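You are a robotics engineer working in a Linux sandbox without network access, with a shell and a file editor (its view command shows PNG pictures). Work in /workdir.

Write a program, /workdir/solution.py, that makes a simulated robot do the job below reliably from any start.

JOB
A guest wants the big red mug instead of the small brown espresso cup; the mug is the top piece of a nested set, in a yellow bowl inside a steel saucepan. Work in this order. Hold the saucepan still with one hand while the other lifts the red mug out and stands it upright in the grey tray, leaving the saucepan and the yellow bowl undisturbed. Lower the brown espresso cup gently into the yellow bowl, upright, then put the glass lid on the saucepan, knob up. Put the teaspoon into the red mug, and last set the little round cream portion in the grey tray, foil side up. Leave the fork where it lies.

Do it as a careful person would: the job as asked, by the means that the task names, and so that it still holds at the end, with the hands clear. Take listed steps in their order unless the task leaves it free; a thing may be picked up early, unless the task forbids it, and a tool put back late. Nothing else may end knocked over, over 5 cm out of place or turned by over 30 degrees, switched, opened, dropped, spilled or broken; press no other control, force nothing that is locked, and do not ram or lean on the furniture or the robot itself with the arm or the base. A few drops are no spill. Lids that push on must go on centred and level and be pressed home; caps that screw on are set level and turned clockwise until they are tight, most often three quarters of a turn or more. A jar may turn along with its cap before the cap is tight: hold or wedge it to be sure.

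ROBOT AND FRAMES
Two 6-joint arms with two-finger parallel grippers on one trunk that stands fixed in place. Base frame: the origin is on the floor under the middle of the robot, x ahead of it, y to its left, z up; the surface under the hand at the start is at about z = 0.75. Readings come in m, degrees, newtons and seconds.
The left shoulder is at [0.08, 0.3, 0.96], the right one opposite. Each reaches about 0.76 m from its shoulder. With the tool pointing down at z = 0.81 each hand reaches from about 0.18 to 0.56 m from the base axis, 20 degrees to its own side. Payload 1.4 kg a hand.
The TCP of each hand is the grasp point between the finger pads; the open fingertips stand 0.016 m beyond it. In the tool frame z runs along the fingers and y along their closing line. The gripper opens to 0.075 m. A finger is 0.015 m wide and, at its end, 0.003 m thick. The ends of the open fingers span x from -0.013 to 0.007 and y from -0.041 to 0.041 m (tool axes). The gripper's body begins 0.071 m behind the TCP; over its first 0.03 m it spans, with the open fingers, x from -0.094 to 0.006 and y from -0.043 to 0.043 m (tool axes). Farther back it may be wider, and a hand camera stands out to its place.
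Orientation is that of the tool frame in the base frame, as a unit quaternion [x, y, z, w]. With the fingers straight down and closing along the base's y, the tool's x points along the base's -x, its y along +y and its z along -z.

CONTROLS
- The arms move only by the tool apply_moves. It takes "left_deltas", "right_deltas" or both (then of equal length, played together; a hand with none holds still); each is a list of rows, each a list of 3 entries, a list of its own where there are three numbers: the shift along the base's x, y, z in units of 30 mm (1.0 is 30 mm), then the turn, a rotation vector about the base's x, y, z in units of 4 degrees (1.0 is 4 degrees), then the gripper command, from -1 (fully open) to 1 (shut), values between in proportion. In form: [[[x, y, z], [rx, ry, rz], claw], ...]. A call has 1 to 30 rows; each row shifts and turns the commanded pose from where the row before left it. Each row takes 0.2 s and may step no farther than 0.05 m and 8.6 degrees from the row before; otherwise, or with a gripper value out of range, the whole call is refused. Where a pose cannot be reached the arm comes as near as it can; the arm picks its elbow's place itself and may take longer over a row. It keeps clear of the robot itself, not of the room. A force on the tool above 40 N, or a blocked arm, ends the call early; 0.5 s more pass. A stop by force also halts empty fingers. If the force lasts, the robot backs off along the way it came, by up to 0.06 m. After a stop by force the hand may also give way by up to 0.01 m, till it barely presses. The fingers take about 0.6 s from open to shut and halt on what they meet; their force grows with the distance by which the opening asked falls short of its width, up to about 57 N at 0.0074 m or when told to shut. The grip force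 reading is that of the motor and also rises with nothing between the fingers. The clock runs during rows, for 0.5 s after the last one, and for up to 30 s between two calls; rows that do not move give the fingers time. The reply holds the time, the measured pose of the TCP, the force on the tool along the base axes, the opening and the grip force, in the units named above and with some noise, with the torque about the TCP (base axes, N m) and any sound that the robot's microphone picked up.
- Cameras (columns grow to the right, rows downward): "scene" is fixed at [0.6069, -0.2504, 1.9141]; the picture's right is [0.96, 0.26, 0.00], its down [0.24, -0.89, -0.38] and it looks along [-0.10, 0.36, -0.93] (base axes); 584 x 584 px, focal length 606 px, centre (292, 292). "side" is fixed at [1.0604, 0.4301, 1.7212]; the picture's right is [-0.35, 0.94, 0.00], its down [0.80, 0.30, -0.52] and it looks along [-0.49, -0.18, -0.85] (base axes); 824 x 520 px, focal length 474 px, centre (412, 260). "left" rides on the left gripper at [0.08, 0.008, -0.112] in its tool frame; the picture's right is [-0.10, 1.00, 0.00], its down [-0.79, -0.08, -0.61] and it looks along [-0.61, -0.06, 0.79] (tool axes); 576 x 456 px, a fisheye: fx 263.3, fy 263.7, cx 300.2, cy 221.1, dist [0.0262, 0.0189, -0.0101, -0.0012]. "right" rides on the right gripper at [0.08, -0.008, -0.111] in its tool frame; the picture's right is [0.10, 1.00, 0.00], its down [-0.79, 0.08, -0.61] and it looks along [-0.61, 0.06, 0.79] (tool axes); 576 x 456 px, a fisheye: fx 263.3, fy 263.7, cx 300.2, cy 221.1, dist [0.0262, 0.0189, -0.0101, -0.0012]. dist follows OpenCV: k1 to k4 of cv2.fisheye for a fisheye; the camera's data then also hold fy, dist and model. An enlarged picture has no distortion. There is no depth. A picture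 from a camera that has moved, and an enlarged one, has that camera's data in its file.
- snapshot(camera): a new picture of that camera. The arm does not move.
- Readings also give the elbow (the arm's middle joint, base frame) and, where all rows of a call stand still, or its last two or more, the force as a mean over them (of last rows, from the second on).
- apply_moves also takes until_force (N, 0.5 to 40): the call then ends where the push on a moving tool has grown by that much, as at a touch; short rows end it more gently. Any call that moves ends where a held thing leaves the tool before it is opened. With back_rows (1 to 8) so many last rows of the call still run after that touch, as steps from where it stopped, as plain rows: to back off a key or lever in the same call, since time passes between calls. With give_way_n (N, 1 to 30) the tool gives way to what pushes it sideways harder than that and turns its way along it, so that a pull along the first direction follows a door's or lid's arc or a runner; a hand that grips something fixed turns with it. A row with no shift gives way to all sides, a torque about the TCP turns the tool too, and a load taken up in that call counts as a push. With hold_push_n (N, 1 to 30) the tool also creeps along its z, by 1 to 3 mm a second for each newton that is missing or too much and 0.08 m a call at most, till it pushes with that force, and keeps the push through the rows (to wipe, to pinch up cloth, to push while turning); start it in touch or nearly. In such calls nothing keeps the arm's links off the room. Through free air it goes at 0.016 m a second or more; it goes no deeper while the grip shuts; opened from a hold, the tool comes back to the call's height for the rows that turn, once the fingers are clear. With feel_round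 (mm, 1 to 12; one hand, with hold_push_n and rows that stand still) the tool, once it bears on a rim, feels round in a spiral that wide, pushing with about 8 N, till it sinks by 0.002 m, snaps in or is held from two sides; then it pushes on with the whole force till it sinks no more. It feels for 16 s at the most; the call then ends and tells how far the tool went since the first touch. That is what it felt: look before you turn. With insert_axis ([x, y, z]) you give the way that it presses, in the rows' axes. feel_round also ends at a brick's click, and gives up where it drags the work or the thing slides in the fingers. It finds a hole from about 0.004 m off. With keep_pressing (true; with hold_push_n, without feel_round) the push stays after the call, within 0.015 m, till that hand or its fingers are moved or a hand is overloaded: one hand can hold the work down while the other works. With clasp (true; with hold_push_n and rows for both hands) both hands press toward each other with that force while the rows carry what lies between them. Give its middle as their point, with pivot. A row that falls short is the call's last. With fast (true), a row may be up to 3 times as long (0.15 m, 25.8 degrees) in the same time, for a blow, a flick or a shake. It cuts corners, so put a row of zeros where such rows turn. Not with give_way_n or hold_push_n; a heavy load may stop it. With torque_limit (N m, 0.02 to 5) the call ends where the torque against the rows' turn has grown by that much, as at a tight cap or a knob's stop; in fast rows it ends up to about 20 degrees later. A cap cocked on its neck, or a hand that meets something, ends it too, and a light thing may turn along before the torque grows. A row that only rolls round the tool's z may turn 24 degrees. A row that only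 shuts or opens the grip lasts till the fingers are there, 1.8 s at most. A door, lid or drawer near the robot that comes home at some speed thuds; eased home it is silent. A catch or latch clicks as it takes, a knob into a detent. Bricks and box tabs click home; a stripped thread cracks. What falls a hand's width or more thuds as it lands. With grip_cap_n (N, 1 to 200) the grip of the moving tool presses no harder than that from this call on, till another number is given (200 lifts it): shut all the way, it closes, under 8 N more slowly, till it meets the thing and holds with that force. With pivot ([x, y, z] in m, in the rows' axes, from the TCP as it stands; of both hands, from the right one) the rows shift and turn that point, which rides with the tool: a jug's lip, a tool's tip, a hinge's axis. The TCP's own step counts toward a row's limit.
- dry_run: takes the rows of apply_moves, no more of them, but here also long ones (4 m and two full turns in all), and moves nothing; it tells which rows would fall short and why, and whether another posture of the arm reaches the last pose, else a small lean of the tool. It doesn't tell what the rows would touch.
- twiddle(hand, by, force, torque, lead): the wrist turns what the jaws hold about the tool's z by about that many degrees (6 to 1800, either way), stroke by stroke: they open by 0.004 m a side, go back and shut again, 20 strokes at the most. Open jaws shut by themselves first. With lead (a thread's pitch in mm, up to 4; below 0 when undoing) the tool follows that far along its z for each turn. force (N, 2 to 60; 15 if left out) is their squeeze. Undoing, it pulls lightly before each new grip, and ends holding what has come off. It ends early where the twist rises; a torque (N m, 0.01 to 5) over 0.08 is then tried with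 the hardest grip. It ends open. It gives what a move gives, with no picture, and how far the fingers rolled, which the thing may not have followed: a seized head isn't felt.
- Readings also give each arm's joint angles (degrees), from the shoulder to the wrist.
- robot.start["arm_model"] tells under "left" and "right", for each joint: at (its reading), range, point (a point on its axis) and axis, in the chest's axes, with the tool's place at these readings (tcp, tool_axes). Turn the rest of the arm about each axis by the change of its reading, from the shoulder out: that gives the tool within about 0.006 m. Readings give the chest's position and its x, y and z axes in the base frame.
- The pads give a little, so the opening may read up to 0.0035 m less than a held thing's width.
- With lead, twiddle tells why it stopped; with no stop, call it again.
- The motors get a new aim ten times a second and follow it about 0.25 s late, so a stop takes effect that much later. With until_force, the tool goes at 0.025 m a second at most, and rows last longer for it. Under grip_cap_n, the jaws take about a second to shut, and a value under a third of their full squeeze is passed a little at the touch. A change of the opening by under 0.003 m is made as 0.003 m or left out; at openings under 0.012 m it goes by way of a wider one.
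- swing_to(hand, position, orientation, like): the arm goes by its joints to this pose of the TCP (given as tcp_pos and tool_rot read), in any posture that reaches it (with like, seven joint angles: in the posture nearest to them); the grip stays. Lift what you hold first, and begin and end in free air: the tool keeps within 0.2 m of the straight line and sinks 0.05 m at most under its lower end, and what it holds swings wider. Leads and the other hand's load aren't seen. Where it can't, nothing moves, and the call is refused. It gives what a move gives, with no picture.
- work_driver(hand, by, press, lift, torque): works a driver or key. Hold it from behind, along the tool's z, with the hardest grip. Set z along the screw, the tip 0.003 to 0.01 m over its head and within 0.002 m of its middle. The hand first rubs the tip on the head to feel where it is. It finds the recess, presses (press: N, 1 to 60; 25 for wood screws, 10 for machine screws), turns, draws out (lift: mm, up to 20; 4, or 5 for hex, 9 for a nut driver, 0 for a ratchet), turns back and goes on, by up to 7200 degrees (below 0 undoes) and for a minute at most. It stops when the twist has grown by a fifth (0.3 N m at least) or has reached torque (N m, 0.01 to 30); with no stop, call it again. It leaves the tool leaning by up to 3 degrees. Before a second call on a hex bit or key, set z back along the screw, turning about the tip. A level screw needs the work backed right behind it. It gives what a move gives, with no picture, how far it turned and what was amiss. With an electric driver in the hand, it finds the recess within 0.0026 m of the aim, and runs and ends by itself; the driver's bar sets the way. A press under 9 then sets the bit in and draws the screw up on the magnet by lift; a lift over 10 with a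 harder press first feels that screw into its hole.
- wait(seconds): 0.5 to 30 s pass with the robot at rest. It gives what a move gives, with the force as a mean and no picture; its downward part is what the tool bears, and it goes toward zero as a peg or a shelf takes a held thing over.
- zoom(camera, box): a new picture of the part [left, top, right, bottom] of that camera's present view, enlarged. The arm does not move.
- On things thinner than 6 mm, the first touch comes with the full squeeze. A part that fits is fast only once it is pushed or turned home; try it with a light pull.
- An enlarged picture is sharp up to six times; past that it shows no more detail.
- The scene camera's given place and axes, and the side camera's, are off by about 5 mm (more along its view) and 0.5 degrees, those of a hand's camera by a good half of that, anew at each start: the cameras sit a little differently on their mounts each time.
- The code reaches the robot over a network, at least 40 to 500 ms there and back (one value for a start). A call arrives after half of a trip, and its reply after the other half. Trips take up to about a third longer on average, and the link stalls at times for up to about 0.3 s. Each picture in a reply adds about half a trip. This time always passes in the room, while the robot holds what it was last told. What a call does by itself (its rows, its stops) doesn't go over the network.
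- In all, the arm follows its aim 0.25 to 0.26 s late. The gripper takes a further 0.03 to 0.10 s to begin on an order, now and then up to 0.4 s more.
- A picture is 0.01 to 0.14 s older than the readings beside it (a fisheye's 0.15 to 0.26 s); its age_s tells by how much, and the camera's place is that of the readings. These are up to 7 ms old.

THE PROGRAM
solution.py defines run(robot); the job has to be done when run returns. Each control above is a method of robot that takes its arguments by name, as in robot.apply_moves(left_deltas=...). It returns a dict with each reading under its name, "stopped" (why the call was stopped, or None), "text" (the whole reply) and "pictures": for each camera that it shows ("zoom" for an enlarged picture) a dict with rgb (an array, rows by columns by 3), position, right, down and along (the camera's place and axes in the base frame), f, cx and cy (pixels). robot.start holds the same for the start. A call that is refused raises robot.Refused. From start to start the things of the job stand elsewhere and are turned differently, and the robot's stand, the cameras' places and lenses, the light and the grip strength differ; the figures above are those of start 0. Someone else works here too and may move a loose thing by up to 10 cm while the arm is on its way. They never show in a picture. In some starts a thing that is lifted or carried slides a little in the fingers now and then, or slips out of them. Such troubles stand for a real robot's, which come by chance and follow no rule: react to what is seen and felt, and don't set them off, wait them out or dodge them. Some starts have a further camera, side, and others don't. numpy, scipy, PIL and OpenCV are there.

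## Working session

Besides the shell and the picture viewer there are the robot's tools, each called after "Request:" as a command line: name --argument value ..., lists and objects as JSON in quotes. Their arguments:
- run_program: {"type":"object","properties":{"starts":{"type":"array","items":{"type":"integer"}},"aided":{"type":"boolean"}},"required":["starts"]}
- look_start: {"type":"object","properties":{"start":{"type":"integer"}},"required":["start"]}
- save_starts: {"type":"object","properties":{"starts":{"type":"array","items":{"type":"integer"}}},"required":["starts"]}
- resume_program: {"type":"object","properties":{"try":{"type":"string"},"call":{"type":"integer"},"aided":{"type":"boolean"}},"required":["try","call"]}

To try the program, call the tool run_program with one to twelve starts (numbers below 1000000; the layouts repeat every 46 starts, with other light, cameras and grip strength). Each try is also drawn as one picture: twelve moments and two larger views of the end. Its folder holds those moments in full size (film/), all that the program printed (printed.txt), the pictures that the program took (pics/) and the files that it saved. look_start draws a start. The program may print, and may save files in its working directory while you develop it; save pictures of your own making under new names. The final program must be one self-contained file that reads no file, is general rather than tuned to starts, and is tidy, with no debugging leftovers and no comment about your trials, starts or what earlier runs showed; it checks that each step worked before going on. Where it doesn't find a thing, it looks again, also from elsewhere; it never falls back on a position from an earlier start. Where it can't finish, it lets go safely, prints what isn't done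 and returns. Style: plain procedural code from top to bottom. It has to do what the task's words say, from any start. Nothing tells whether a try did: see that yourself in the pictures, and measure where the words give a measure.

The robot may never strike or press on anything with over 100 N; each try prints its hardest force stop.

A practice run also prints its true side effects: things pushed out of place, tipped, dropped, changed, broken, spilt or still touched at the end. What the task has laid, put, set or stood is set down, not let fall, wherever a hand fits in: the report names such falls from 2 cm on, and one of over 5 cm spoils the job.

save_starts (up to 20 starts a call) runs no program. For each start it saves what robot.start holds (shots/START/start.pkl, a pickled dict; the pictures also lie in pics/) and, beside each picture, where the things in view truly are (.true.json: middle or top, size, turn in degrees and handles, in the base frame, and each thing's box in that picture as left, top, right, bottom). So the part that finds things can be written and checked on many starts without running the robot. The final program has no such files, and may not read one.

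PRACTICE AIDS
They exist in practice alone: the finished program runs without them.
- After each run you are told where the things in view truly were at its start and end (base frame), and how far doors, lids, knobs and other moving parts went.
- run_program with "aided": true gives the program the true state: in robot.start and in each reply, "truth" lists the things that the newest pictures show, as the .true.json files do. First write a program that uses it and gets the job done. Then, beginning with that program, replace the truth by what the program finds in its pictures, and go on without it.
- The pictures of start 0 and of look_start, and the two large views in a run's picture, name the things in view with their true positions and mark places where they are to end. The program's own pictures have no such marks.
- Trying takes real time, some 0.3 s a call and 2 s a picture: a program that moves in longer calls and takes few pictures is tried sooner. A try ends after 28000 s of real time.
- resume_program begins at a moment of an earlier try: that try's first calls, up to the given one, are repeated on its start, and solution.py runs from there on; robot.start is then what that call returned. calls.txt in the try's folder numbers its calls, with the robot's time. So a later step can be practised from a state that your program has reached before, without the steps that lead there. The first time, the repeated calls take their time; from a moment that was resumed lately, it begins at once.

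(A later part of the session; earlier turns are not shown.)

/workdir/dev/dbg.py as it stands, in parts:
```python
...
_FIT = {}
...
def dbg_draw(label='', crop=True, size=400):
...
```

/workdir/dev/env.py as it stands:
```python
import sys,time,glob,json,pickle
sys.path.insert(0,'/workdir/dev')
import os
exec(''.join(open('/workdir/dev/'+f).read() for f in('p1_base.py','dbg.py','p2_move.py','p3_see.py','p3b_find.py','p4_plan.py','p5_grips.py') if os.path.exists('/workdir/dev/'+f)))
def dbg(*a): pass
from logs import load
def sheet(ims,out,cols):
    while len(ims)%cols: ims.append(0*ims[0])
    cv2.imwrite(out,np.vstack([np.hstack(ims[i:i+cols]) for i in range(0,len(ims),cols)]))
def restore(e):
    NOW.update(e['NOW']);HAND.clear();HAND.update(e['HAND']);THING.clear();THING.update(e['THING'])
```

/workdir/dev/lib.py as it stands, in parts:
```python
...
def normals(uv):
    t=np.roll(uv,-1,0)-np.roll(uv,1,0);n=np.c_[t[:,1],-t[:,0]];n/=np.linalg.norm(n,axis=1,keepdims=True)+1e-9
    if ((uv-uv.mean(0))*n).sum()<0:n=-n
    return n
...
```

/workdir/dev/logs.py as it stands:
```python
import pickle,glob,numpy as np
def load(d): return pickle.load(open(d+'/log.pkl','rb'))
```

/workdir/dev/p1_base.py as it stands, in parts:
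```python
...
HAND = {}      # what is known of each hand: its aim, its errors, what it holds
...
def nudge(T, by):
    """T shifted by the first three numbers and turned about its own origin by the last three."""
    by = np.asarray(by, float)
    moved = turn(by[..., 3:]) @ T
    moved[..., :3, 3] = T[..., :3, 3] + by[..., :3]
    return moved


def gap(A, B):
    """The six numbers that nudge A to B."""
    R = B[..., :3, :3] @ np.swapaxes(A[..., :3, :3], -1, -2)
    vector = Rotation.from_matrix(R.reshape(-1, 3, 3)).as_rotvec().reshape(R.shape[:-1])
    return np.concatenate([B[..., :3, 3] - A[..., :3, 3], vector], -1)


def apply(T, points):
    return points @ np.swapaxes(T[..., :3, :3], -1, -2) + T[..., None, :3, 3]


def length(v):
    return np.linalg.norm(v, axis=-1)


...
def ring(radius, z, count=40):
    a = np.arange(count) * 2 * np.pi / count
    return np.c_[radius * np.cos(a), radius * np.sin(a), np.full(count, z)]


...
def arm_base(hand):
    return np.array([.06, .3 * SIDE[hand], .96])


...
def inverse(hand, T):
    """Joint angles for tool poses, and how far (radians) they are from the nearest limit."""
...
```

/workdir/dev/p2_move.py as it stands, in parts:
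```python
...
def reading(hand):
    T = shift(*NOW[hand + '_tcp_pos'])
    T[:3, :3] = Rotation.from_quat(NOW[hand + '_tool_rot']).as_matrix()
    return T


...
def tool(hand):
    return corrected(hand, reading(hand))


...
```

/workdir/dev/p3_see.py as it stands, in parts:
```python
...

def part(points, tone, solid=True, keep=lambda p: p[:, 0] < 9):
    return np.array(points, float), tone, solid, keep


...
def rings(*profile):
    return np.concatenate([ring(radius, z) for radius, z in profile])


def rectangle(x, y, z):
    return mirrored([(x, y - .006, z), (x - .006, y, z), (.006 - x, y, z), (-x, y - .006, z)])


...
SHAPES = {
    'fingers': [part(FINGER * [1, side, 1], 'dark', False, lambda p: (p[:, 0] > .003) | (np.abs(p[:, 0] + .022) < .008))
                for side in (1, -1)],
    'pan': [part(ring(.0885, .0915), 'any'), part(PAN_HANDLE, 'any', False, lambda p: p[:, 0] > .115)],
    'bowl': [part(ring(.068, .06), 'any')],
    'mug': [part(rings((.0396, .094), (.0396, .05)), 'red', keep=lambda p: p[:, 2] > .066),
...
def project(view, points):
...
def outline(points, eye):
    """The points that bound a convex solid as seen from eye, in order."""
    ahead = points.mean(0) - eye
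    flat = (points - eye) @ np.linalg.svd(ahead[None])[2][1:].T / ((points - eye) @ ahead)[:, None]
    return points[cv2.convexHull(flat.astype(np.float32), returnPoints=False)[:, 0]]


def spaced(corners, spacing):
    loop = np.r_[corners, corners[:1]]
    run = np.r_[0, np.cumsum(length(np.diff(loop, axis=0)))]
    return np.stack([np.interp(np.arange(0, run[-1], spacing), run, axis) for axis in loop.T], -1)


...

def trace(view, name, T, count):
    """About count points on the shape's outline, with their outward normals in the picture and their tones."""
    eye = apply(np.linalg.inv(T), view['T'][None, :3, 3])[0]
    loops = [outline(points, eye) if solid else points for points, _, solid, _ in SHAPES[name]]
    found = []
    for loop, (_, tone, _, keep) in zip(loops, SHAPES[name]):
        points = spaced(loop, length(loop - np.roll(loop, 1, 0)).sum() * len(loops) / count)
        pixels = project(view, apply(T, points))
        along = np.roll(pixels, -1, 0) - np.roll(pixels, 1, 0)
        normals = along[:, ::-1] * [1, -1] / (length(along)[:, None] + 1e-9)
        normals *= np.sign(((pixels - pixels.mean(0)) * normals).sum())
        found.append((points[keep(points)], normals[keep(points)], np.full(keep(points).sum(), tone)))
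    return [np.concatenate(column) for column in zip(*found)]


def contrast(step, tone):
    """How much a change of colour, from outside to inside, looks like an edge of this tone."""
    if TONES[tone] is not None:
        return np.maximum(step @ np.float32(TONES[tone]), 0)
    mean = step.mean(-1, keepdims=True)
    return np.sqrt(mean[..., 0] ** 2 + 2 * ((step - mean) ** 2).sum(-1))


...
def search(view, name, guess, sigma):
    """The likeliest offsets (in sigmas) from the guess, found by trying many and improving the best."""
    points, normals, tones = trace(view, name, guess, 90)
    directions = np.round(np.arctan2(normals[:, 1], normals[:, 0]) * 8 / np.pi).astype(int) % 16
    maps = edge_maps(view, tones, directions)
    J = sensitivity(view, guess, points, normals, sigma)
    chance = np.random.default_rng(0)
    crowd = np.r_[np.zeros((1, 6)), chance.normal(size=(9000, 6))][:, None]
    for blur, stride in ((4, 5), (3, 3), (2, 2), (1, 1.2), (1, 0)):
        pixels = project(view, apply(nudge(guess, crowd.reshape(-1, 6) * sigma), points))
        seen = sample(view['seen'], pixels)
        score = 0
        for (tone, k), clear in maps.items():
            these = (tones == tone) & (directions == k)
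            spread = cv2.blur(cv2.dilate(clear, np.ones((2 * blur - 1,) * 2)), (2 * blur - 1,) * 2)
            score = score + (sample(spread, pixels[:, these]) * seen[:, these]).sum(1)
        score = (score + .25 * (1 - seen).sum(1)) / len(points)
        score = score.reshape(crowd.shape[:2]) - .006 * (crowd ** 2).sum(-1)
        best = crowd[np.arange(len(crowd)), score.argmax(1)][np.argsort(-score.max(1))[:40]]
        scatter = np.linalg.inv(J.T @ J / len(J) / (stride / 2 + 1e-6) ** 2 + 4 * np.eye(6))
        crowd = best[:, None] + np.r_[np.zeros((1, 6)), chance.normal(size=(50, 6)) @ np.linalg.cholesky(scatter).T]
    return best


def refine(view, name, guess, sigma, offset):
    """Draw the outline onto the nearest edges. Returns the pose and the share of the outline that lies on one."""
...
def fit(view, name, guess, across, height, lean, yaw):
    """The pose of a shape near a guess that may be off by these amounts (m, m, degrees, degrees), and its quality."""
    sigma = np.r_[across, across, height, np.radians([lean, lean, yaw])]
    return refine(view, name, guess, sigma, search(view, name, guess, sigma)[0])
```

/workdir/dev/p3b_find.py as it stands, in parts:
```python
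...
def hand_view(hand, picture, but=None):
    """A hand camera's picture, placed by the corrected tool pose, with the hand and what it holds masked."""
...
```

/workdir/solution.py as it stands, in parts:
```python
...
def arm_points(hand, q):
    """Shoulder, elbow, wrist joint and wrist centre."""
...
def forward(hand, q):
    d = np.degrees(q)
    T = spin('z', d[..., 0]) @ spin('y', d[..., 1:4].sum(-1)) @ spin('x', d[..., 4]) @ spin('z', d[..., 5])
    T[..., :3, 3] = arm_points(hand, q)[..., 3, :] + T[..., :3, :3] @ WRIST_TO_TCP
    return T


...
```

```bash
cd /workdir; cat > /tmp/d2.py <<'E'
exec(open('/workdir/dev/env.py').read())
for d in sys.argv[1:]:
    print(d);prev=None
    for e in load(d):
        if e['kind']=='look' and e['doubt']>0 and e['quality']>.5:
            restore(e);h=e['hand']
            really=e['guess']@np.linalg.inv(e['found'])@tool(h);R=reading(h)
            q=inverse(h,R)[0];b=q[0];g=gap(R,really)
            lat=-np.sin(b)*g[0]+np.cos(b)*g[1];rad=np.cos(b)*g[0]+np.sin(b)*g[1];r=length(R[:2,3]-arm_base(h)[:2])
            pit=-np.sin(b)*g[3]+np.cos(b)*g[4];rol=np.cos(b)*g[3]+np.sin(b)*g[4]
            print(h[0],e['name'].ljust(5),'way',HAND[h]['way'].astype(int),'q1 %.2f r %.2f'%(np.degrees(b),r),'lat %5.1f rad %5.1f z %5.1f | pitch %.1f roll %.1f yaw %.1f'%(lat*1e3,rad*1e3,g[2]*1e3,*np.degrees([pit,rol,g[5]])),'q5,6',np.degrees(q[4:]).round(1))
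E
python3 /tmp/d2.py runs/016_start0 runs/013_start0 runs/016_start1
```

```text
runs/016_start0
l pan   way [-1  1  1  1 -1 -1] q1 -34.54 r 0.30 lat   2.8 rad   2.6 z  -4.0 | pitch -0.2 roll -1.0 yaw -0.4 q5,6 [ -8.5 -33.7]
l pan   way [-1  1  1 -1 -1 -1] q1 -34.86 r 0.30 lat   3.2 rad   3.5 z  -3.0 | pitch 0.0 roll -1.1 yaw -0.3 q5,6 [ -9.5 -33.9]
l pan   way [ 1  1  1 -1 -1  1] q1 -34.15 r 0.31 lat   2.1 rad   4.0 z  -2.3 | pitch 0.1 roll -1.0 yaw -0.7 q5,6 [ -9.3 -33.4]
l pan   way [ 1  1  1 -1 -1  1] q1 -33.44 r 0.31 lat   1.5 rad   3.2 z  -0.1 | pitch 0.5 roll -1.1 yaw -0.8 q5,6 [ -9.3 -32.9]
r mug   way [ 1  1 -1 -1 -1 -1] q1 36.04 r 0.59 lat -13.7 rad -14.2 z  -2.8 | pitch -7.3 roll 3.9 yaw -0.0 q5,6 [ -9.2 -12. ]
r mug   way [ 1  1 -1  1  1  1] q1 41.16 r 0.60 lat -10.6 rad -17.1 z   0.1 | pitch -7.4 roll 3.3 yaw -0.1 q5,6 [ 4.1 -4.8]
r mug   way [ 1  1 -1 -1  1 -1] q1 41.36 r 0.63 lat  -7.4 rad -13.7 z   1.9 | pitch -7.3 roll 3.1 yaw 0.1 q5,6 [ 5.  -5.9]
r mug   way [-1  1 -1 -1 -1 -1] q1 40.78 r 0.65 lat  -4.1 rad -15.4 z   2.5 | pitch -6.6 roll 4.2 yaw 0.1 q5,6 [ 4.2 -6.9]
r mug   way [-1  1 -1 -1  1 -1] q1 40.60 r 0.66 lat  -2.4 rad -14.1 z   3.9 | pitch -6.3 roll 3.8 yaw 0.2 q5,6 [ 4.8 -7.2]
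r tray  way [-1  1  1 -1  1  1] q1 31.33 r 0.48 lat   5.6 rad  -7.8 z   8.7 | pitch -3.6 roll -1.2 yaw 0.1 q5,6 [23.7 16.3]
r tray  way [-1  1  1 -1 -1  1] q1 29.57 r 0.47 lat   5.7 rad  -7.0 z   9.2 | pitch -3.0 roll -1.3 yaw 0.0 q5,6 [22.3 16.7]
l cup   way [-1  1 -1  1 -1 -1] q1 0.52 r 0.41 lat  -1.5 rad  -3.2 z   3.0 | pitch 0.3 roll -1.6 yaw -0.9 q5,6 [-24.  -63.1]
l cup   way [ 1  1  1 -1  1  1] q1 2.38 r 0.42 lat  -4.3 rad  -2.4 z   2.8 | pitch 0.5 roll -1.7 yaw -0.9 q5,6 [-23.6 -60.4]
l cup   way [ 1  1  1 -1  1  1] q1 3.59 r 0.43 lat  -4.8 rad  -2.6 z   2.0 | pitch 0.5 roll -1.7 yaw -0.9 q5,6 [-23.7 -59.4]
l cup   way [ 1  1  1 -1  1  1] q1 4.58 r 0.43 lat  -4.1 rad  -2.2 z   1.8 | pitch 0.5 roll -1.6 yaw -0.9 q5,6 [-23.7 -58.5]
l pan   way [-1  1 -1  1  1  1] q1 -18.75 r 0.51 lat   4.3 rad  -9.1 z   7.7 | pitch -0.4 roll -2.0 yaw -1.1 q5,6 [-0.4  0.6]
l pan   way [ 1  1 -1 -1 -1 -1] q1 -20.50 r 0.52 lat  -3.0 rad  -7.5 z   5.7 | pitch -0.4 roll -1.6 yaw -1.1 q5,6 [-3.2 -0.3]
l pan   way [ 1  1  1 -1 -1  1] q1 -19.64 r 0.52 lat  -0.3 rad  -4.0 z   1.4 | pitch 0.1 roll -1.0 yaw -0.5 q5,6 [-2.4  0.4]
l lid   way [ 1  1 -1  1  1  1] q1 0.24 r 0.67 lat   1.9 rad -10.5 z  -1.1 | pitch -0.6 roll -1.7 yaw -1.0 q5,6 [-1.6 -0.5]
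l lid   way [-1  1 -1  1 -1  1] q1 -0.36 r 0.71 lat   4.8 rad  -8.4 z  -1.9 | pitch -0.8 roll -1.6 yaw -1.0 q5,6 [-2.9  0.8]
l lid   way [-1  1 -1  1  1 -1] q1 -0.30 r 0.73 lat   3.1 rad  -7.6 z  -2.5 | pitch 0.1 roll -0.9 yaw -1.0 q5,6 [-2.3  0.7]
l lid   way [ 1  1 -1  1  1 -1] q1 -0.08 r 0.74 lat  -0.1 rad  -8.4 z  -2.9 | pitch 0.5 roll -0.9 yaw -1.0 q5,6 [-2.4  0.2]
l pan   way [-1  1  1 -1  1 -1] q1 -16.99 r 0.52 lat   6.8 rad -14.8 z   8.4 | pitch -0.0 roll 0.2 yaw -1.0 q5,6 [6.  4.1]
l pan   way [-1  1  1 -1 -1 -1] q1 -18.34 r 0.53 lat   4.1 rad -12.8 z   5.7 | pitch 0.4 roll 0.4 yaw -1.0 q5,6 [4.8 3.5]
l pan   way [ 1  1  1 -1  1 -1] q1 -17.96 r 0.53 lat   2.3 rad -14.8 z   5.5 | pitch -1.2 roll 0.1 yaw -1.1 q5,6 [5.5 1.9]
l spoon way [-1  1  1  1  1 -1] q1 50.53 r 0.25 lat  -1.8 rad   8.2 z   6.1 | pitch 2.8 roll -0.6 yaw -0.3 q5,6 [  3.3 -40.8]
l spoon way [ 1 -1  1 -1 -1  1] q1 53.39 r 0.24 lat  -3.5 rad   4.2 z   5.7 | pitch 3.0 roll -0.6 yaw -0.6 q5,6 [  2.6 -37.9]
l spoon way [-1  1  1 -1 -1 -1] q1 53.13 r 0.24 lat  -2.4 rad   3.0 z   4.5 | pitch 3.2 roll -0.7 yaw -0.6 q5,6 [  2.6 -38.3]
l spoon way [-1  1  1 -1 -1 -1] q1 52.95 r 0.24 lat  -2.3 rad   2.0 z   5.6 | pitch 3.2 roll -0.3 yaw -0.8 q5,6 [  2.5 -38.6]
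runs/013_start0
l pan   way [-1  1  1  1 -1 -1] q1 -34.61 r 0.30 lat   3.8 rad   2.0 z  -3.3 | pitch -0.3 roll -1.6 yaw -0.5 q5,6 [ -8.6 -33.7]
l pan   way [-1  1  1 -1 -1 -1] q1 -35.39 r 0.31 lat   3.7 rad   2.4 z  -2.4 | pitch -0.2 roll -1.7 yaw -0.5 q5,6 [-10.1 -34.2]
l pan   way [ 1  1  1 -1 -1  1] q1 -34.67 r 0.31 lat   2.0 rad   2.6 z  -1.2 | pitch -0.0 roll -1.6 yaw -0.8 q5,6 [-10.3 -34. ]
l pan   way [ 1  1  1 -1  1  1] q1 -33.88 r 0.31 lat   1.8 rad   3.4 z  -0.7 | pitch 0.2 roll -1.8 yaw -0.6 q5,6 [-10.  -33.7]
r mug   way [ 1  1 -1 -1  1 -1] q1 39.80 r 0.59 lat -12.3 rad -17.6 z  -1.2 | pitch -6.8 roll 3.1 yaw -0.0 q5,6 [ 2.9 -4.1]
r mug   way [ 1  1 -1  1  1 -1] q1 41.58 r 0.63 lat  -8.0 rad -15.3 z   1.3 | pitch -6.7 roll 3.0 yaw -0.1 q5,6 [ 5.9 -4.3]
r mug   way [-1  1 -1  1  1 -1] q1 41.18 r 0.65 lat  -3.1 rad -15.8 z   4.0 | pitch -6.5 roll 3.2 yaw -0.1 q5,6 [ 6.1 -4.7]
r mug   way [-1  1 -1  1  1 -1] q1 40.59 r 0.66 lat  -1.1 rad -14.3 z   2.6 | pitch -6.6 roll 3.1 yaw -0.1 q5,6 [ 5.6 -5.6]
runs/016_start1
l pan   way [-1 -1  1  1 -1 -1] q1 -22.21 r 0.32 lat   8.4 rad   4.9 z -11.3 | pitch 1.2 roll 0.5 yaw 1.1 q5,6 [ -5.8 -21.3]
l pan   way [-1  1  1 -1  1  1] q1 -22.68 r 0.32 lat   9.1 rad   5.8 z  -8.7 | pitch 1.7 roll 0.5 yaw 1.1 q5,6 [ -4.9 -21.2]
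l pan   way [ 1  1  1 -1  1  1] q1 -22.11 r 0.33 lat   7.0 rad   7.0 z  -7.0 | pitch 2.1 roll 0.6 yaw 0.8 q5,6 [ -4.9 -20.5]
l pan   way [ 1 -1 -1  1 -1  1] q1 -21.77 r 0.33 lat   6.3 rad   7.0 z  -6.6 | pitch 2.4 roll 0.6 yaw 0.9 q5,6 [ -4.7 -20.5]
r mug   way [-1  1  1  1  1 -1] q1 39.84 r 0.65 lat -13.2 rad  19.4 z -13.3 | pitch 4.0 roll 3.1 yaw 0.0 q5,6 [ 1.5 -4.3]
r mug   way [ 1  1 -1  1  1 -1] q1 41.60 r 0.66 lat -18.4 rad  16.6 z -13.9 | pitch 3.1 roll 2.8 yaw -0.2 q5,6 [ 3.7 -6.2]
r mug   way [-1  1 -1 -1  1  1] q1 43.24 r 0.64 lat -23.1 rad  -3.6 z -21.4 | pitch 2.3 roll 11.7 yaw 0.2 q5,6 [ 7.  -0.7]
r mug   way [-1  1  1 -1 -1 -1] q1 45.00 r 0.67 lat -30.4 rad -23.9 z -25.0 | pitch -0.6 roll 14.4 yaw 0.1 q5,6 [ 9.7 -9.4]
```

```bash
cd /workdir; cat > /tmp/v1.py <<'E'
exec(open('/workdir/dev/env.py').read())
L=[e for e in load('runs/016_start0') if e['kind']=='look']
ims=[]
for k in (27,29,32,35):
    e=L[k];im=np.asarray(e['pic']['rgb'])[:270,20:560,::-1].copy();ims.append(cv2.resize(im,None,fx=1.5,fy=1.5,interpolation=cv2.INTER_CUBIC))
sheet(ims,'dev/g1.png',2)
E
python3 /tmp/v1.py; grep -rho 'goal[^}]*' start0/ --include=*.json --include=*.txt | head; ls start0 start0/pics; python3 -c "
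from PIL import Image
Image.open('/workdir/start0/pics/000_side.png').crop((250,150,750,400)).resize((1250,625),Image.LANCZOS).save('/workdir/dev/g2.png')"
```

```text
start0:
pics

start0/pics:
000_left.json
000_left.png
000_right.json
000_right.png
000_scene.json
000_scene.png
000_side.json
000_side.png
```

View /workdir/dev/g1.png

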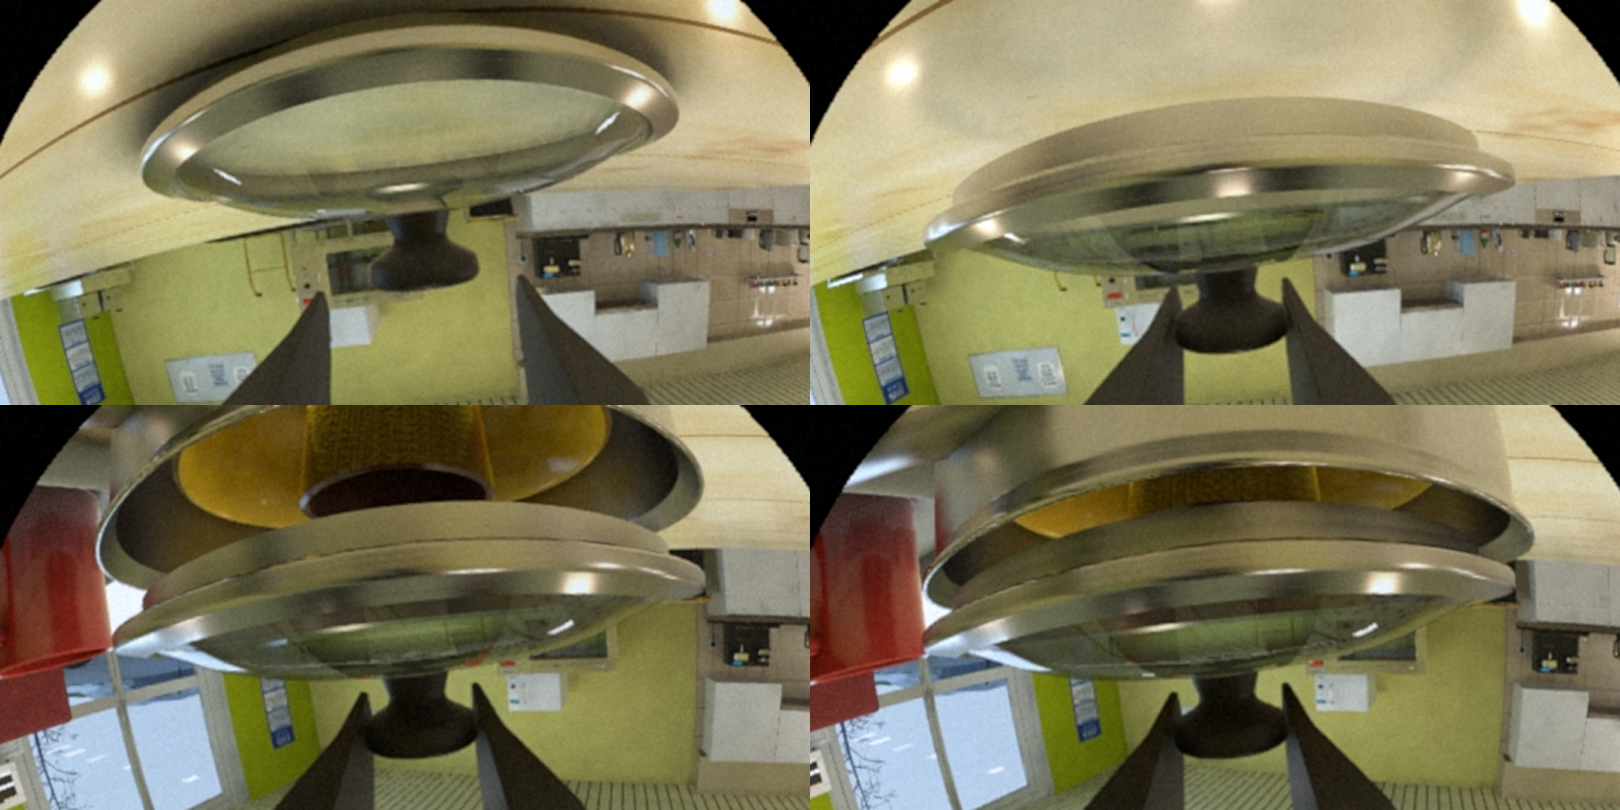

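```bash
cd /workdir; cat > /tmp/v2.py <<'E'
exec(open('/workdir/dev/env.py').read())
from scipy.optimize import minimize
L=[e for e in load('runs/016_start0') if e['kind']=='look' and e['name']=='lid']
V=[]
for e in L:
    restore(e);V.append((hand_view(e['hand'],e['pic'],'lid'),e['found']))
sig=np.r_[.004,.004,.004,.04,.04,0]
def shape(p):
    rs,z1,z2,rk,zk=p
    SHAPES['lid']=[part(np.r_[ring(rs,0,80),ring(.0895,z1,80),ring(.0895,z2,80)],'any',keep=lambda p:(p[:,2]<1e-4)|(length(p[:,:2])>.089)),
      part(rings((.008,.058),(.014,.0572),(rk-.002,zk+.003),(rk,zk),(rk-.0015,zk-.003),(.01,.042)),'dark',keep=lambda p:p[:,2]>.045)]
def ev(p,draw=False):
    shape(p);out=[];ims=[]
    for v,T in V:
        T2,q=refine(v,'lid',T,sig,np.zeros(6));T2,q=refine(v,'lid',T2,sig,np.zeros(6))
        m=_FIT['miss'][_FIT['seen']];out.append(np.mean(np.exp(-(m/.7)**2)))
        if draw: ims.append(dbg_draw('%.2f'%q,size=520)[130:400]);print(np.round(gap(T,T2)[:3]*1e3,1),np.round(np.degrees(gap(T,T2)[3:]),1),q)
    if draw: sheet(ims,'dev/g1.png',3)
    return np.mean(out)
p=np.array([.08,.009,.012,.0205,.052]);best=ev(p);print(best)
for step in(.002,.001,.0005):
    for rep in range(2):
        for k in range(5):
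            for s in(1,-1):
                while True:
                    p2=p.copy();p2[k]+=s*step;v=ev(p2)
                    if v>best+.001: p,best=p2,v
                    else: break
    print(step,p*1e3,best)
ev(p,True)
E
time python3 /tmp/v2.py
```

```text
0.42028553220725523
0.002 [80.   9.   6.  22.5 52. ] 0.4845248176962314
0.001 [80.   9.   5.  21.5 52. ] 0.5093283950094538
0.0005 [80.   9.   5.5 21.5 52. ] 0.5117020623681128
[-1.7 -0.1 -0.2] [-0.3  0.2  0. ] 0.639707120589307
[-0.2  0.2  0.2] [-0.7 -0.9 -0. ] 0.6641222401527438
[-2.4 -0.7 -0.2] [-0.6  0.4  0. ] 0.7320738730921729
[-0.5 -1.1  0.1] [-0.9  0.7 -0. ] 0.6884841437010643
[-0.  -0.5  0.3] [-0.4  0.8 -0. ] 0.7645139479671539
[0.2 0.7 0.2] [0.8 0.5 0. ] 0.6911635889292761
[-0.3 -1.5  0.4] [-0.1  1.  -0. ] 0.8144308930913987
[-0.7 -1.4  0.2] [0.1 0.9 0. ] 0.81568278712158
real	0m8.771s
user	0m8.925s
sys	0m0.052s
```

View /workdir/dev/g1.png

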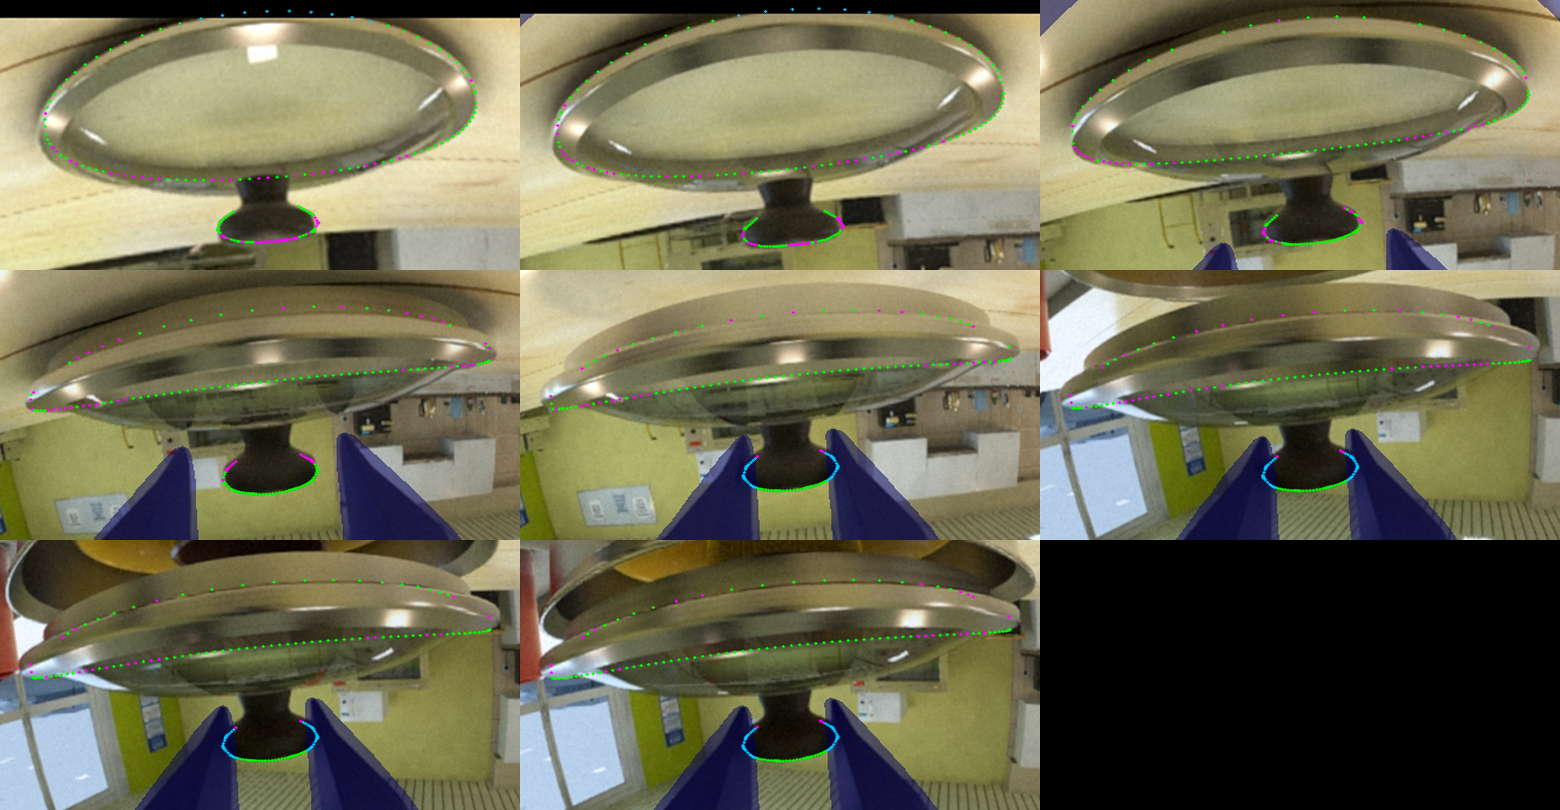

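```bash
cd /workdir; cat > /tmp/v3.py <<'E'
exec(open('/workdir/dev/env.py').read())
from scipy.optimize import least_squares
L=[e for e in load('runs/016_start0') if e['kind']=='look']
# hand-picked points from the 1.5x crops (origin 20,0): curve name -> points
P={27:dict(flange=[(141,168),(150,143),(200,101),(300,52),(400,29),(480,24),(560,36),(640,70),(678,110),(660,140),(165,200)],
           band=[(186,165),(220,136),(300,100),(380,83),(450,78),(520,82),(580,97),(630,122)],
           knob=[(371,275),(379,289),(420,291),(465,283),(479,266)]),
   29:dict(skirt=[(957,186),(1000,157),(1100,118),(1200,100),(1290,96),(1380,105),(1450,122),(1476,138)],
           flange=[(924,239),(1514,175)],band=[(1050,228),(1150,207),(1240,196),(1330,191),(1400,191)],
           knob=[(1176,328),(1190,347),(1230,353),(1270,343),(1287,322)]),
   32:dict(skirt=[(158,588),(220,553),(320,519),(420,503),(500,501),(580,511),(650,531),(668,543)],
           flange=[(113,643),(705,578)],knob=[(366,733),(382,752),(420,757),(460,748),(477,727)])}
off={27:(0,0),29:(810,0),32:(0,405)}
V={}
for k in P:
    e=L[k];restore(e);V[k]=hand_view(e['hand'],e['pic'],'lid'),e['found']
def curves(p):
    rs,zf,rb,zb,rk,zk=p
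    return dict(skirt=ring(rs,0,720),flange=np.concatenate([ring(.0875+.0025*np.cos(a),zf+.0025*np.sin(a),240) for a in np.linspace(-1.5,1.5,7)]),band=ring(rb,zb,720),
      knob=np.concatenate([ring(r,z,120) for r,z in((.008,.058),(.015,.0572),(rk-.002,zk+.003),(rk,zk),(rk-.0015,zk-.003))]))
def res(x):
    C=curves(x[:6]);out=[]
    for i,k in enumerate(P):
        v,T=V[k];T=nudge(T,np.r_[x[6+5*i:11+5*i],0]);eye=apply(np.linalg.inv(T),v['T'][None,:3,3])[0]
        for n,pts in P[k].items():
            px=(np.array(pts)-off[k]+.5)/1.5-.5+[20,0];c=project(v,apply(T,spaced(outline(C[n],eye),.0002)))
            out+=[cv2.pointPolygonTest(c.astype(np.float32),tuple(map(float,p)),True) for p in px]
    return np.r_[out,x[6:]*20]
x=np.r_[.08,.012,.078,.018,.0205,.052,np.zeros(15)]
r=least_squares(res,x,diff_step=None,x_scale=.001,jac=lambda x:np.array([(res(x+d)-res(x-d))/4e-4 for d in np.eye(21)*2e-4]).T)
print(r.x[:6]*1e3,'\n',r.x[6:].reshape(3,5)*[1e3,1e3,1e3,57,57],r.fun.round(1),np.sqrt(np.diag(np.linalg.inv(r.jac.T@r.jac)))[:6]*1e3)
E
time python3 /tmp/v3.py
```

```text
[77.537 12.605 76.696 13.955 20.074 56.022] 
 [[-1.474 -1.531 -2.582 -0.908 -1.472]
 [-9.147  0.383 -6.591  0.145  3.596]
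 [-6.2    3.363 -5.586  0.884  2.366]] [ 0.6  0.7  2.8  0.6 -1.1 -2.6 -1.2  1.3 -1.1  0.7 -0.9 -2.4 -1.  -1.4 -0.4  0.5  1.4  3.4  0.5 -0.4  1.3 -0.9 -0.4 -2.3  0.6  1.4 -1.9 -2.1 -1.3  1.1  2.1 -0.4  2.1  0.1  0.1 -0.9 -1.4 -0.8  0.3
  0.3 -0.3 -1.5 -0.7  1.4  1.8  2.7 -0.1 -1.3 -1.3  0.6  0.9 -2.5 -0.5 -1.2 -2.1  0.4  0.1  0.9  2.9 -0.  -0.  -0.1 -0.3 -0.5 -0.2  0.  -0.1  0.1  1.3 -0.1  0.1 -0.1  0.3  0.8] [0.505 0.215 0.382 0.246 0.239 0.42 ]
real	0m2.751s
user	0m2.887s
sys	0m0.056s
```

```bash
cd /workdir; python3 - <<'E'
s=open('dev/p3_see.py').read()
s=s.replace("keep=lambda p: p[:, 0] < 9","keep=lambda p, eye: p[:, 0] < 9").replace("lambda p: (p[:, 0] > .003)","lambda p, eye: (p[:, 0] > .003)").replace("lambda p: p[:, ","lambda p, eye: p[:, ")
s=s.replace("        found.append((points[keep(points)], normals[keep(points)], np.full(keep(points).sum(), tone)))","        shown = keep(points, eye)\n        found.append((points[shown], normals[shown], np.full(shown.sum(), tone)))")
s=s.replace('''def rectangle(''','''def facing(points, eye):
    """1 for points of a round thing on the eye's side, -1 on the far side; more the higher the eye is."""
    return points[:, :2] @ eye[:2] / length(points[:, :2]) / length(eye[:2]) + 1.5 * eye[2] / length(eye)


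def rectangle(''')
open('dev/p3_see.py','w').write(s)
E
cat > /tmp/v2.py <<'E'
exec(open('/workdir/dev/env.py').read())
L=[e for d in ['runs/016_start0'] for e in load(d) if e['kind']=='look' and e['name']=='lid']
def shape(p):
    rs,z1,z2,rk,zk,rb,zb=p
    SHAPES['lid']=[part(np.r_[ring(rs,0,80),ring(.088,z1-.002,80),ring(.09,z1,80),ring(.089,z2,80)],'any',keep=lambda p,eye:((p[:,2]<1e-4)|(length(p[:,:2])>.087))&(facing(p,eye)>-.4)),
      part(ring(rb,zb,80),'any',keep=lambda p,eye:facing(p,eye)>.2),
      part(rings((.008,.058),(.015,.0575),(rk-.0015,zk+.002),(rk,zk),(rk-.0015,zk-.003),(.011,.044)),'dark',keep=lambda p,eye:p[:,2]>.047)]
p=np.array([.078,.012,.0135,.0203,.055,.077,.015]);shape(p)
V=[]
for e in L:
    restore(e);v=hand_view(e['hand'],e['pic'],'lid');V.append((v,fit(v,'lid',e['found'],.006,.005,3,0)[0]))
sig=np.r_[.004,.004,.004,.04,.04,0]
def ev(p,draw=False):
    shape(p);out=[];ims=[]
    for e,(v,T) in zip(L,V):
        T2,q=refine(v,'lid',T,sig,np.zeros(6));T2,q=refine(v,'lid',T2,sig,np.zeros(6))
        m=_FIT['miss'][_FIT['seen']];out.append(np.mean(np.exp(-(m/.7)**2)))
        if draw: ims.append(dbg_draw('%.2f'%q,size=520)[130:400]);print(np.round(gap(e['found'],T2)[:3]*1e3,1),np.round(np.degrees(gap(e['found'],T2)[3:]),1),q)
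    if draw: sheet(ims,'dev/g1.png',3)
    return np.mean(out)
best=ev(p);print(best)
for step in(.002,.001,.0005):
    for rep in range(2):
        for k in range(7):
            for s in(1,-1):
                while True:
                    p2=p.copy();p2[k]+=s*step;v=ev(p2)
                    if v>best+.001: p,best=p2,v
                    else: break
    print(step,p*1e3,best)
ev(p,True)
E
time python3 /tmp/v2.py
```

```text
0.40616891312561954
0.002 [78.  12.  13.5 20.3 57.  81.  15. ] 0.46762604562091337
0.001 [78.  12.  13.5 20.3 57.  81.  15. ] 0.46762604562091337
0.0005 [78.5 12.  13.5 20.3 57.  81.  15. ] 0.4706821173222945
[-4.7 -2.  -2.2] [-2.   0.3  0. ] 0.5944538399992296
[-2.  -1.  -1.8] [-1.8 -2.4  0. ] 0.6132669866979782
[-1.9 -1.3 -3. ] [-1.  -0.3  0. ] 0.7149454570021696
[-2.8 -1.  -4.3] [-0.9  0.6  0. ] 0.6972695340252518
[ 3.8  1.  -1.8] [ 2.8  3.2 -0. ] 0.6124057088547288
[-2.1  1.8 -4.3] [ 0.4  0.  -0. ] 0.6968480373652508
[-2.6 -0.2 -4.2] [-0.6  0.5  0. ] 0.7434038113360694
[-3.6  0.3 -4.5] [-0.1  0.6  0. ] 0.7748724866734811
real	0m19.392s
user	0m19.252s
sys	0m0.320s
```

View /workdir/dev/g1.png

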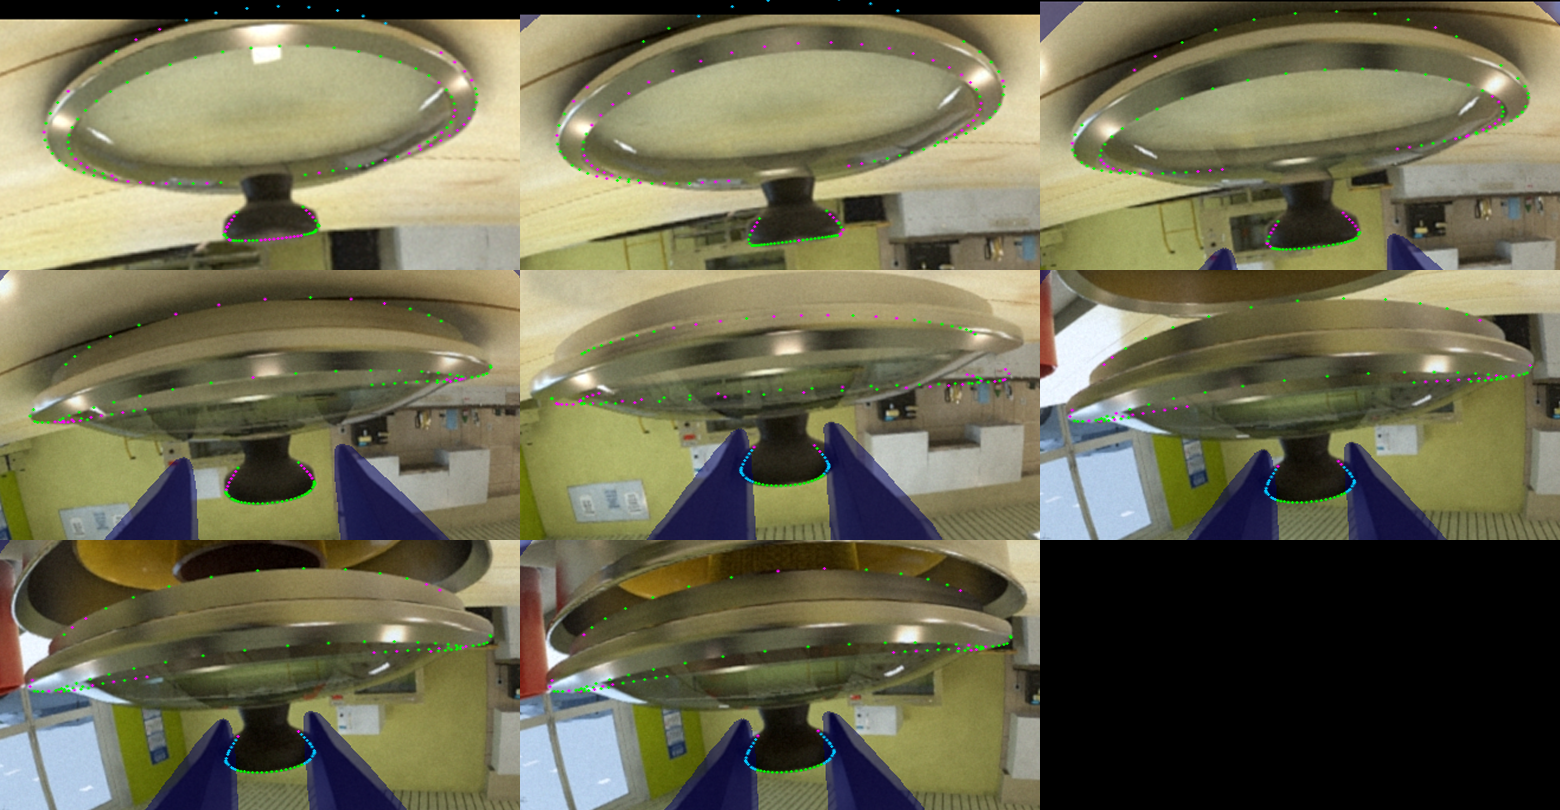

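```bash
cd /workdir; python3 - <<'E'
s=open('dev/p3_see.py').read()
a=s.index('def trace('); b=s.index('def contrast(')
s=s[:a]+'''def trace(view, name, T, count):
    """Points spread over the shape's outline, with their outward normals in the picture and their tones."""
    eye = apply(np.linalg.inv(T), view['T'][None, :3, 3])[0]
    found = []
    for corners, tone, solid, keep in SHAPES[name]:
        points = spaced(outline(corners, eye) if solid else corners, .0005)
        pixels = project(view, apply(T, points))
        along = np.roll(pixels, -1, 0) - np.roll(pixels, 1, 0)
        normals = along[:, ::-1] * [1, -1] / (length(along)[:, None] + 1e-9)
        normals *= np.sign(((pixels - pixels.mean(0)) * normals).sum())
        found.append((points, normals, np.full(len(points), tone), length(along) * keep(points, eye)))
    points, normals, tones, extent = (np.concatenate(column) for column in zip(*found))
    chosen = np.searchsorted(np.cumsum(extent), (np.arange(count) + .5) / count * extent.sum())
    return points[chosen], normals[chosen], tones[chosen]


'''+s[b:]
s=s.replace("points, normals, tones = trace(view, name, guess, 90)","points, normals, tones = trace(view, name, guess, 80)")
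open('dev/p3_see.py','w').write(s)
s=open('/tmp/v2.py').read()
s=s.replace("['runs/016_start0'] for e in load(d) if e['kind']=='look' and e['name']=='lid']","['runs/016_start0'] for e in load(d) if e['kind']=='look' and e['name']=='lid']\nTT={}")
s=s.replace("p=np.array([.078,.012,.0135,.0203,.055,.077,.015])","p=np.array([.0785,.0105,.012,.0203,.054,.08,.0135])")
s=s.replace("for step in(.002,.001,.0005):","for step in(.001,.001,.0005):\n    shape(p);V=[(v,fit(v,'lid',T,.004,.004,2,0)[0]) for v,T in V];best=ev(p)")
open('/tmp/v2.py','w').write(s)
E
time python3 /tmp/v2.py
```

```text
0.575570300033964
0.001 [79.5 11.5 11.  20.3 54.  80.  13.5] 0.590539202444566
0.001 [79.5 11.5 11.  20.3 54.  80.  13.5] 0.5856308728047109
0.0005 [79.5 12.  11.  20.3 55.  80.5 13.5] 0.599846334383437
[-2.6 -1.7 -0.3] [-1.8 -1.  -0. ] 0.6958705664667463
[-0.8 -1.2 -0.7] [-1.6 -1.4 -0. ] 0.6956990788014914
[-4.2 -2.1 -1.3] [-1.4  0.  -0. ] 0.7468770503304535
[-5. -1. -3.] [-1.   0.8  0. ] 0.795499974422144
[-5.9  0.  -3.3] [-0.1  0.7  0. ] 0.8252048569961791
[-5.   4.  -3.5] [ 0.8  0.6 -0. ] 0.8130110914428698
[-6.1  1.8 -3.3] [-0.1  1.1  0. ] 0.852613323382641
[-6.2  1.7 -3.3] [0.  0.9 0. ] 0.8669635983462538
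real	0m31.730s
user	0m31.187s
sys	0m0.819s
```

View /workdir/dev/g1.png

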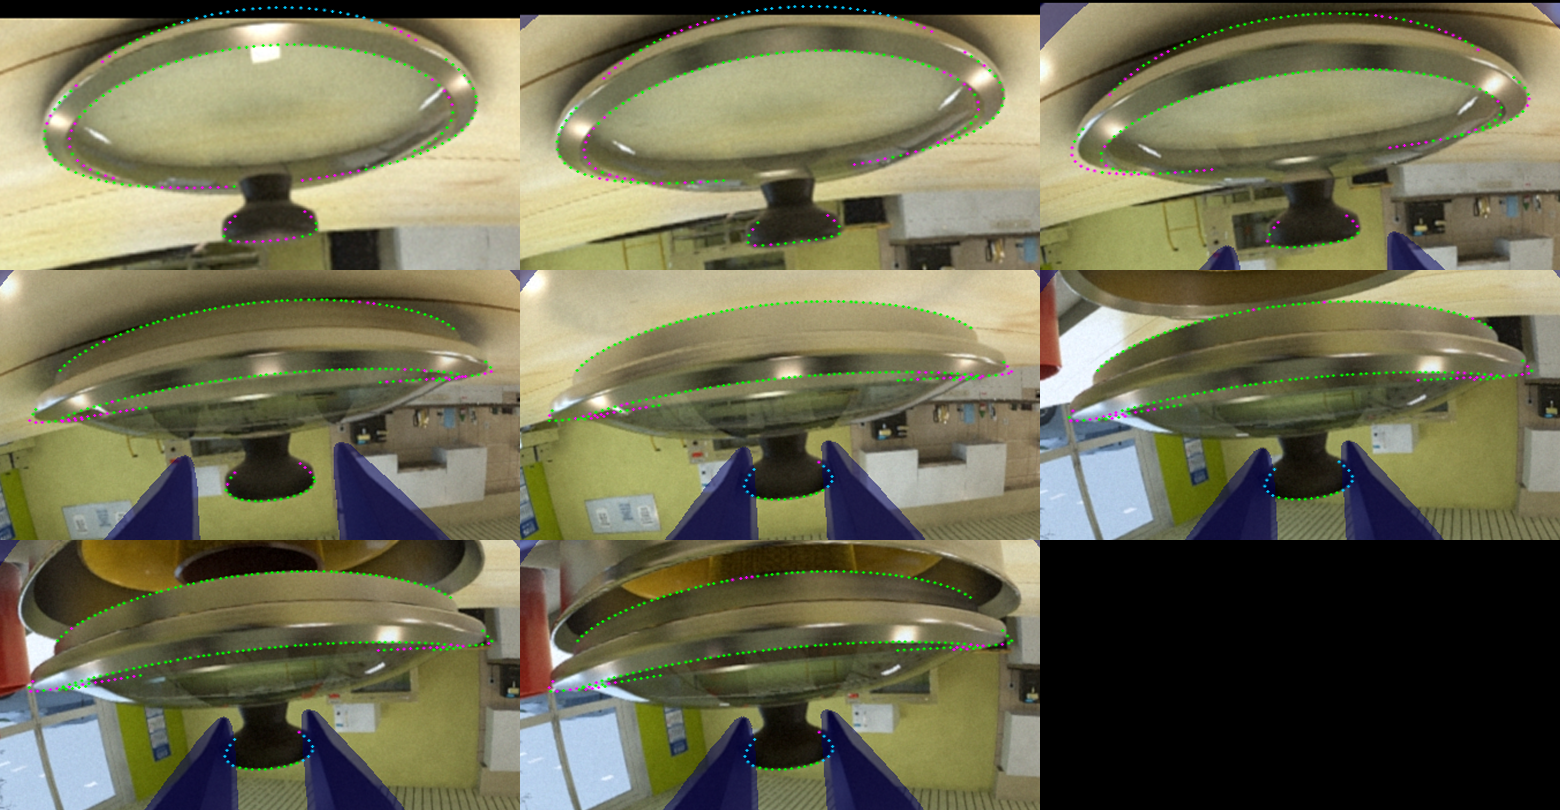

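```bash
cd /workdir; cat > /tmp/d3.py <<'E'
exec(open('/workdir/dev/env.py').read())
D=[e for d in sorted(glob.glob('runs/01[2-9]_*')) if os.path.exists(d+'/log.pkl') for e in load(d) if e['kind']=='drive' and np.degrees(e['q'][2])>20 and length(e['miss'][:3])<.025]
print(len(D))
for j in (1,2,3):
    X=[];Y=[];A=[];B=[]
    for e in D:
        h=e['hand'];q=e['q'];P=arm_points(h,q)[j-1];T=forward(h,q)[:3,3];ax=np.array([-np.sin(q[0]),np.cos(q[0]),0])
        tau=np.cross(T-P,e['F'])@ax;X.append([tau,1]);Y.append(e['dq'][j])
        lev=length(T[:2]-arm_base(h)[:2])-length(P[:2]-arm_base(h)[:2]);r=length(T[:2]-arm_base(h)[:2])
        if e['free'] and e['n']>3: A.append([e['way'][j],e['way'][j]*r,1]+[lev*(e['holds']==n) for n in('mug','lid','cup')]);B.append(e['dq'][j])
    X,Y,A,B=map(np.array,(X,Y,A,B));c=np.linalg.lstsq(X,Y,rcond=None)[0];print(j,'deg/Nm',c,'res',np.std(Y-X@c),'of',np.std(Y))
    c=np.linalg.lstsq(A,B,rcond=None)[0];print('   ',c,np.std(B-A@c))
for n in('mug','lid','cup'):
    print(n,[(round(e['F'][2],1),int(e['way'][1])) for e in D if e['holds']==n and e['free']])
E
python3 /tmp/d3.py; sed -n '/^def run/,$p' runs/009_start25/solution.py | head -60
```

```text
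311
1 deg/Nm [-0.516  0.049] res 0.705106975116179 of 0.9676531518334711
    [ 0.078  1.247 -0.074 -1.868 -2.724 -1.014] 0.36323268123906655
2 deg/Nm [-0.33  -0.044] res 0.576981468070828 of 0.7294415932840524
    [ 0.18   0.51  -0.04  -2.829 -2.932 -1.411] 0.40994788031585705
3 deg/Nm [-0.238 -0.318] res 1.4023897925563449 of 1.4193543831030508
    [  0.008   0.746  -0.028 -13.812 -12.739   0.556] 0.7010408608096077
mug [(-5.1, -1), (-5.8, -1), (-4.2, -1), (-5.5, -1), (-4.9, 1), (-1.8, -1), (-0.7, 1), (0.5, 1), (-0.4, 1)]
lid [(-3.3, -1), (-2.7, 1), (-0.8, 1), (-1.4, 1), (-1.9, 1), (-0.5, 1), (0.1, 1), (1.7, 1), (1.5, 1)]
cup [(-3.1, -1), (-3.1, -1), (-2.6, -1), (-4.3, 1), (0.4, 1), (-0.2, 1), (-1.7, -1), (-3.4, -1), (-1.4, 1), (0.5, 1), (0.4, 1), (1.1, 1)]
def run(robot):
    begin(robot)
    h='left'
    move(h,[0.55,0.33,0.95],tool_axes(0,50));grip(h,0.0,grip_cap_n=20)
    for rad,z0,pitch,roll,F in((0.085,0.78,50,0,10),(0.05,0.795,64,55,10),(0.085,0.78,64,55,10),(0.05,0.795,55,0,10),(0.03,0.80,58,0,10)):
        c=truth('saucepan lid');b=bearing(h,c);u=np.array([np.cos(np.radians(b)),np.sin(np.radians(b)),0])
        R=tool_axes(b,pitch,roll)
        tip=np.r_[c[:2],z0]-rad*u
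        move(h,tip-R[:,2]*.016+[0,0,.03],R)
        move(h,tip-R[:,2]*.016,R)
        rows(h,[0,0,0],8,hold_push_n=F,insert_axis=[0,0,-1])
        truth('saucepan lid')
        zoom_at('side',pose(h)[0]-R[:,2]*.03,0.25)
        rows(h,-u*.03,10,hold_push_n=F,insert_axis=[0,0,-1]);truth('saucepan lid')
        rows(h,[0,0,.08],4)
```

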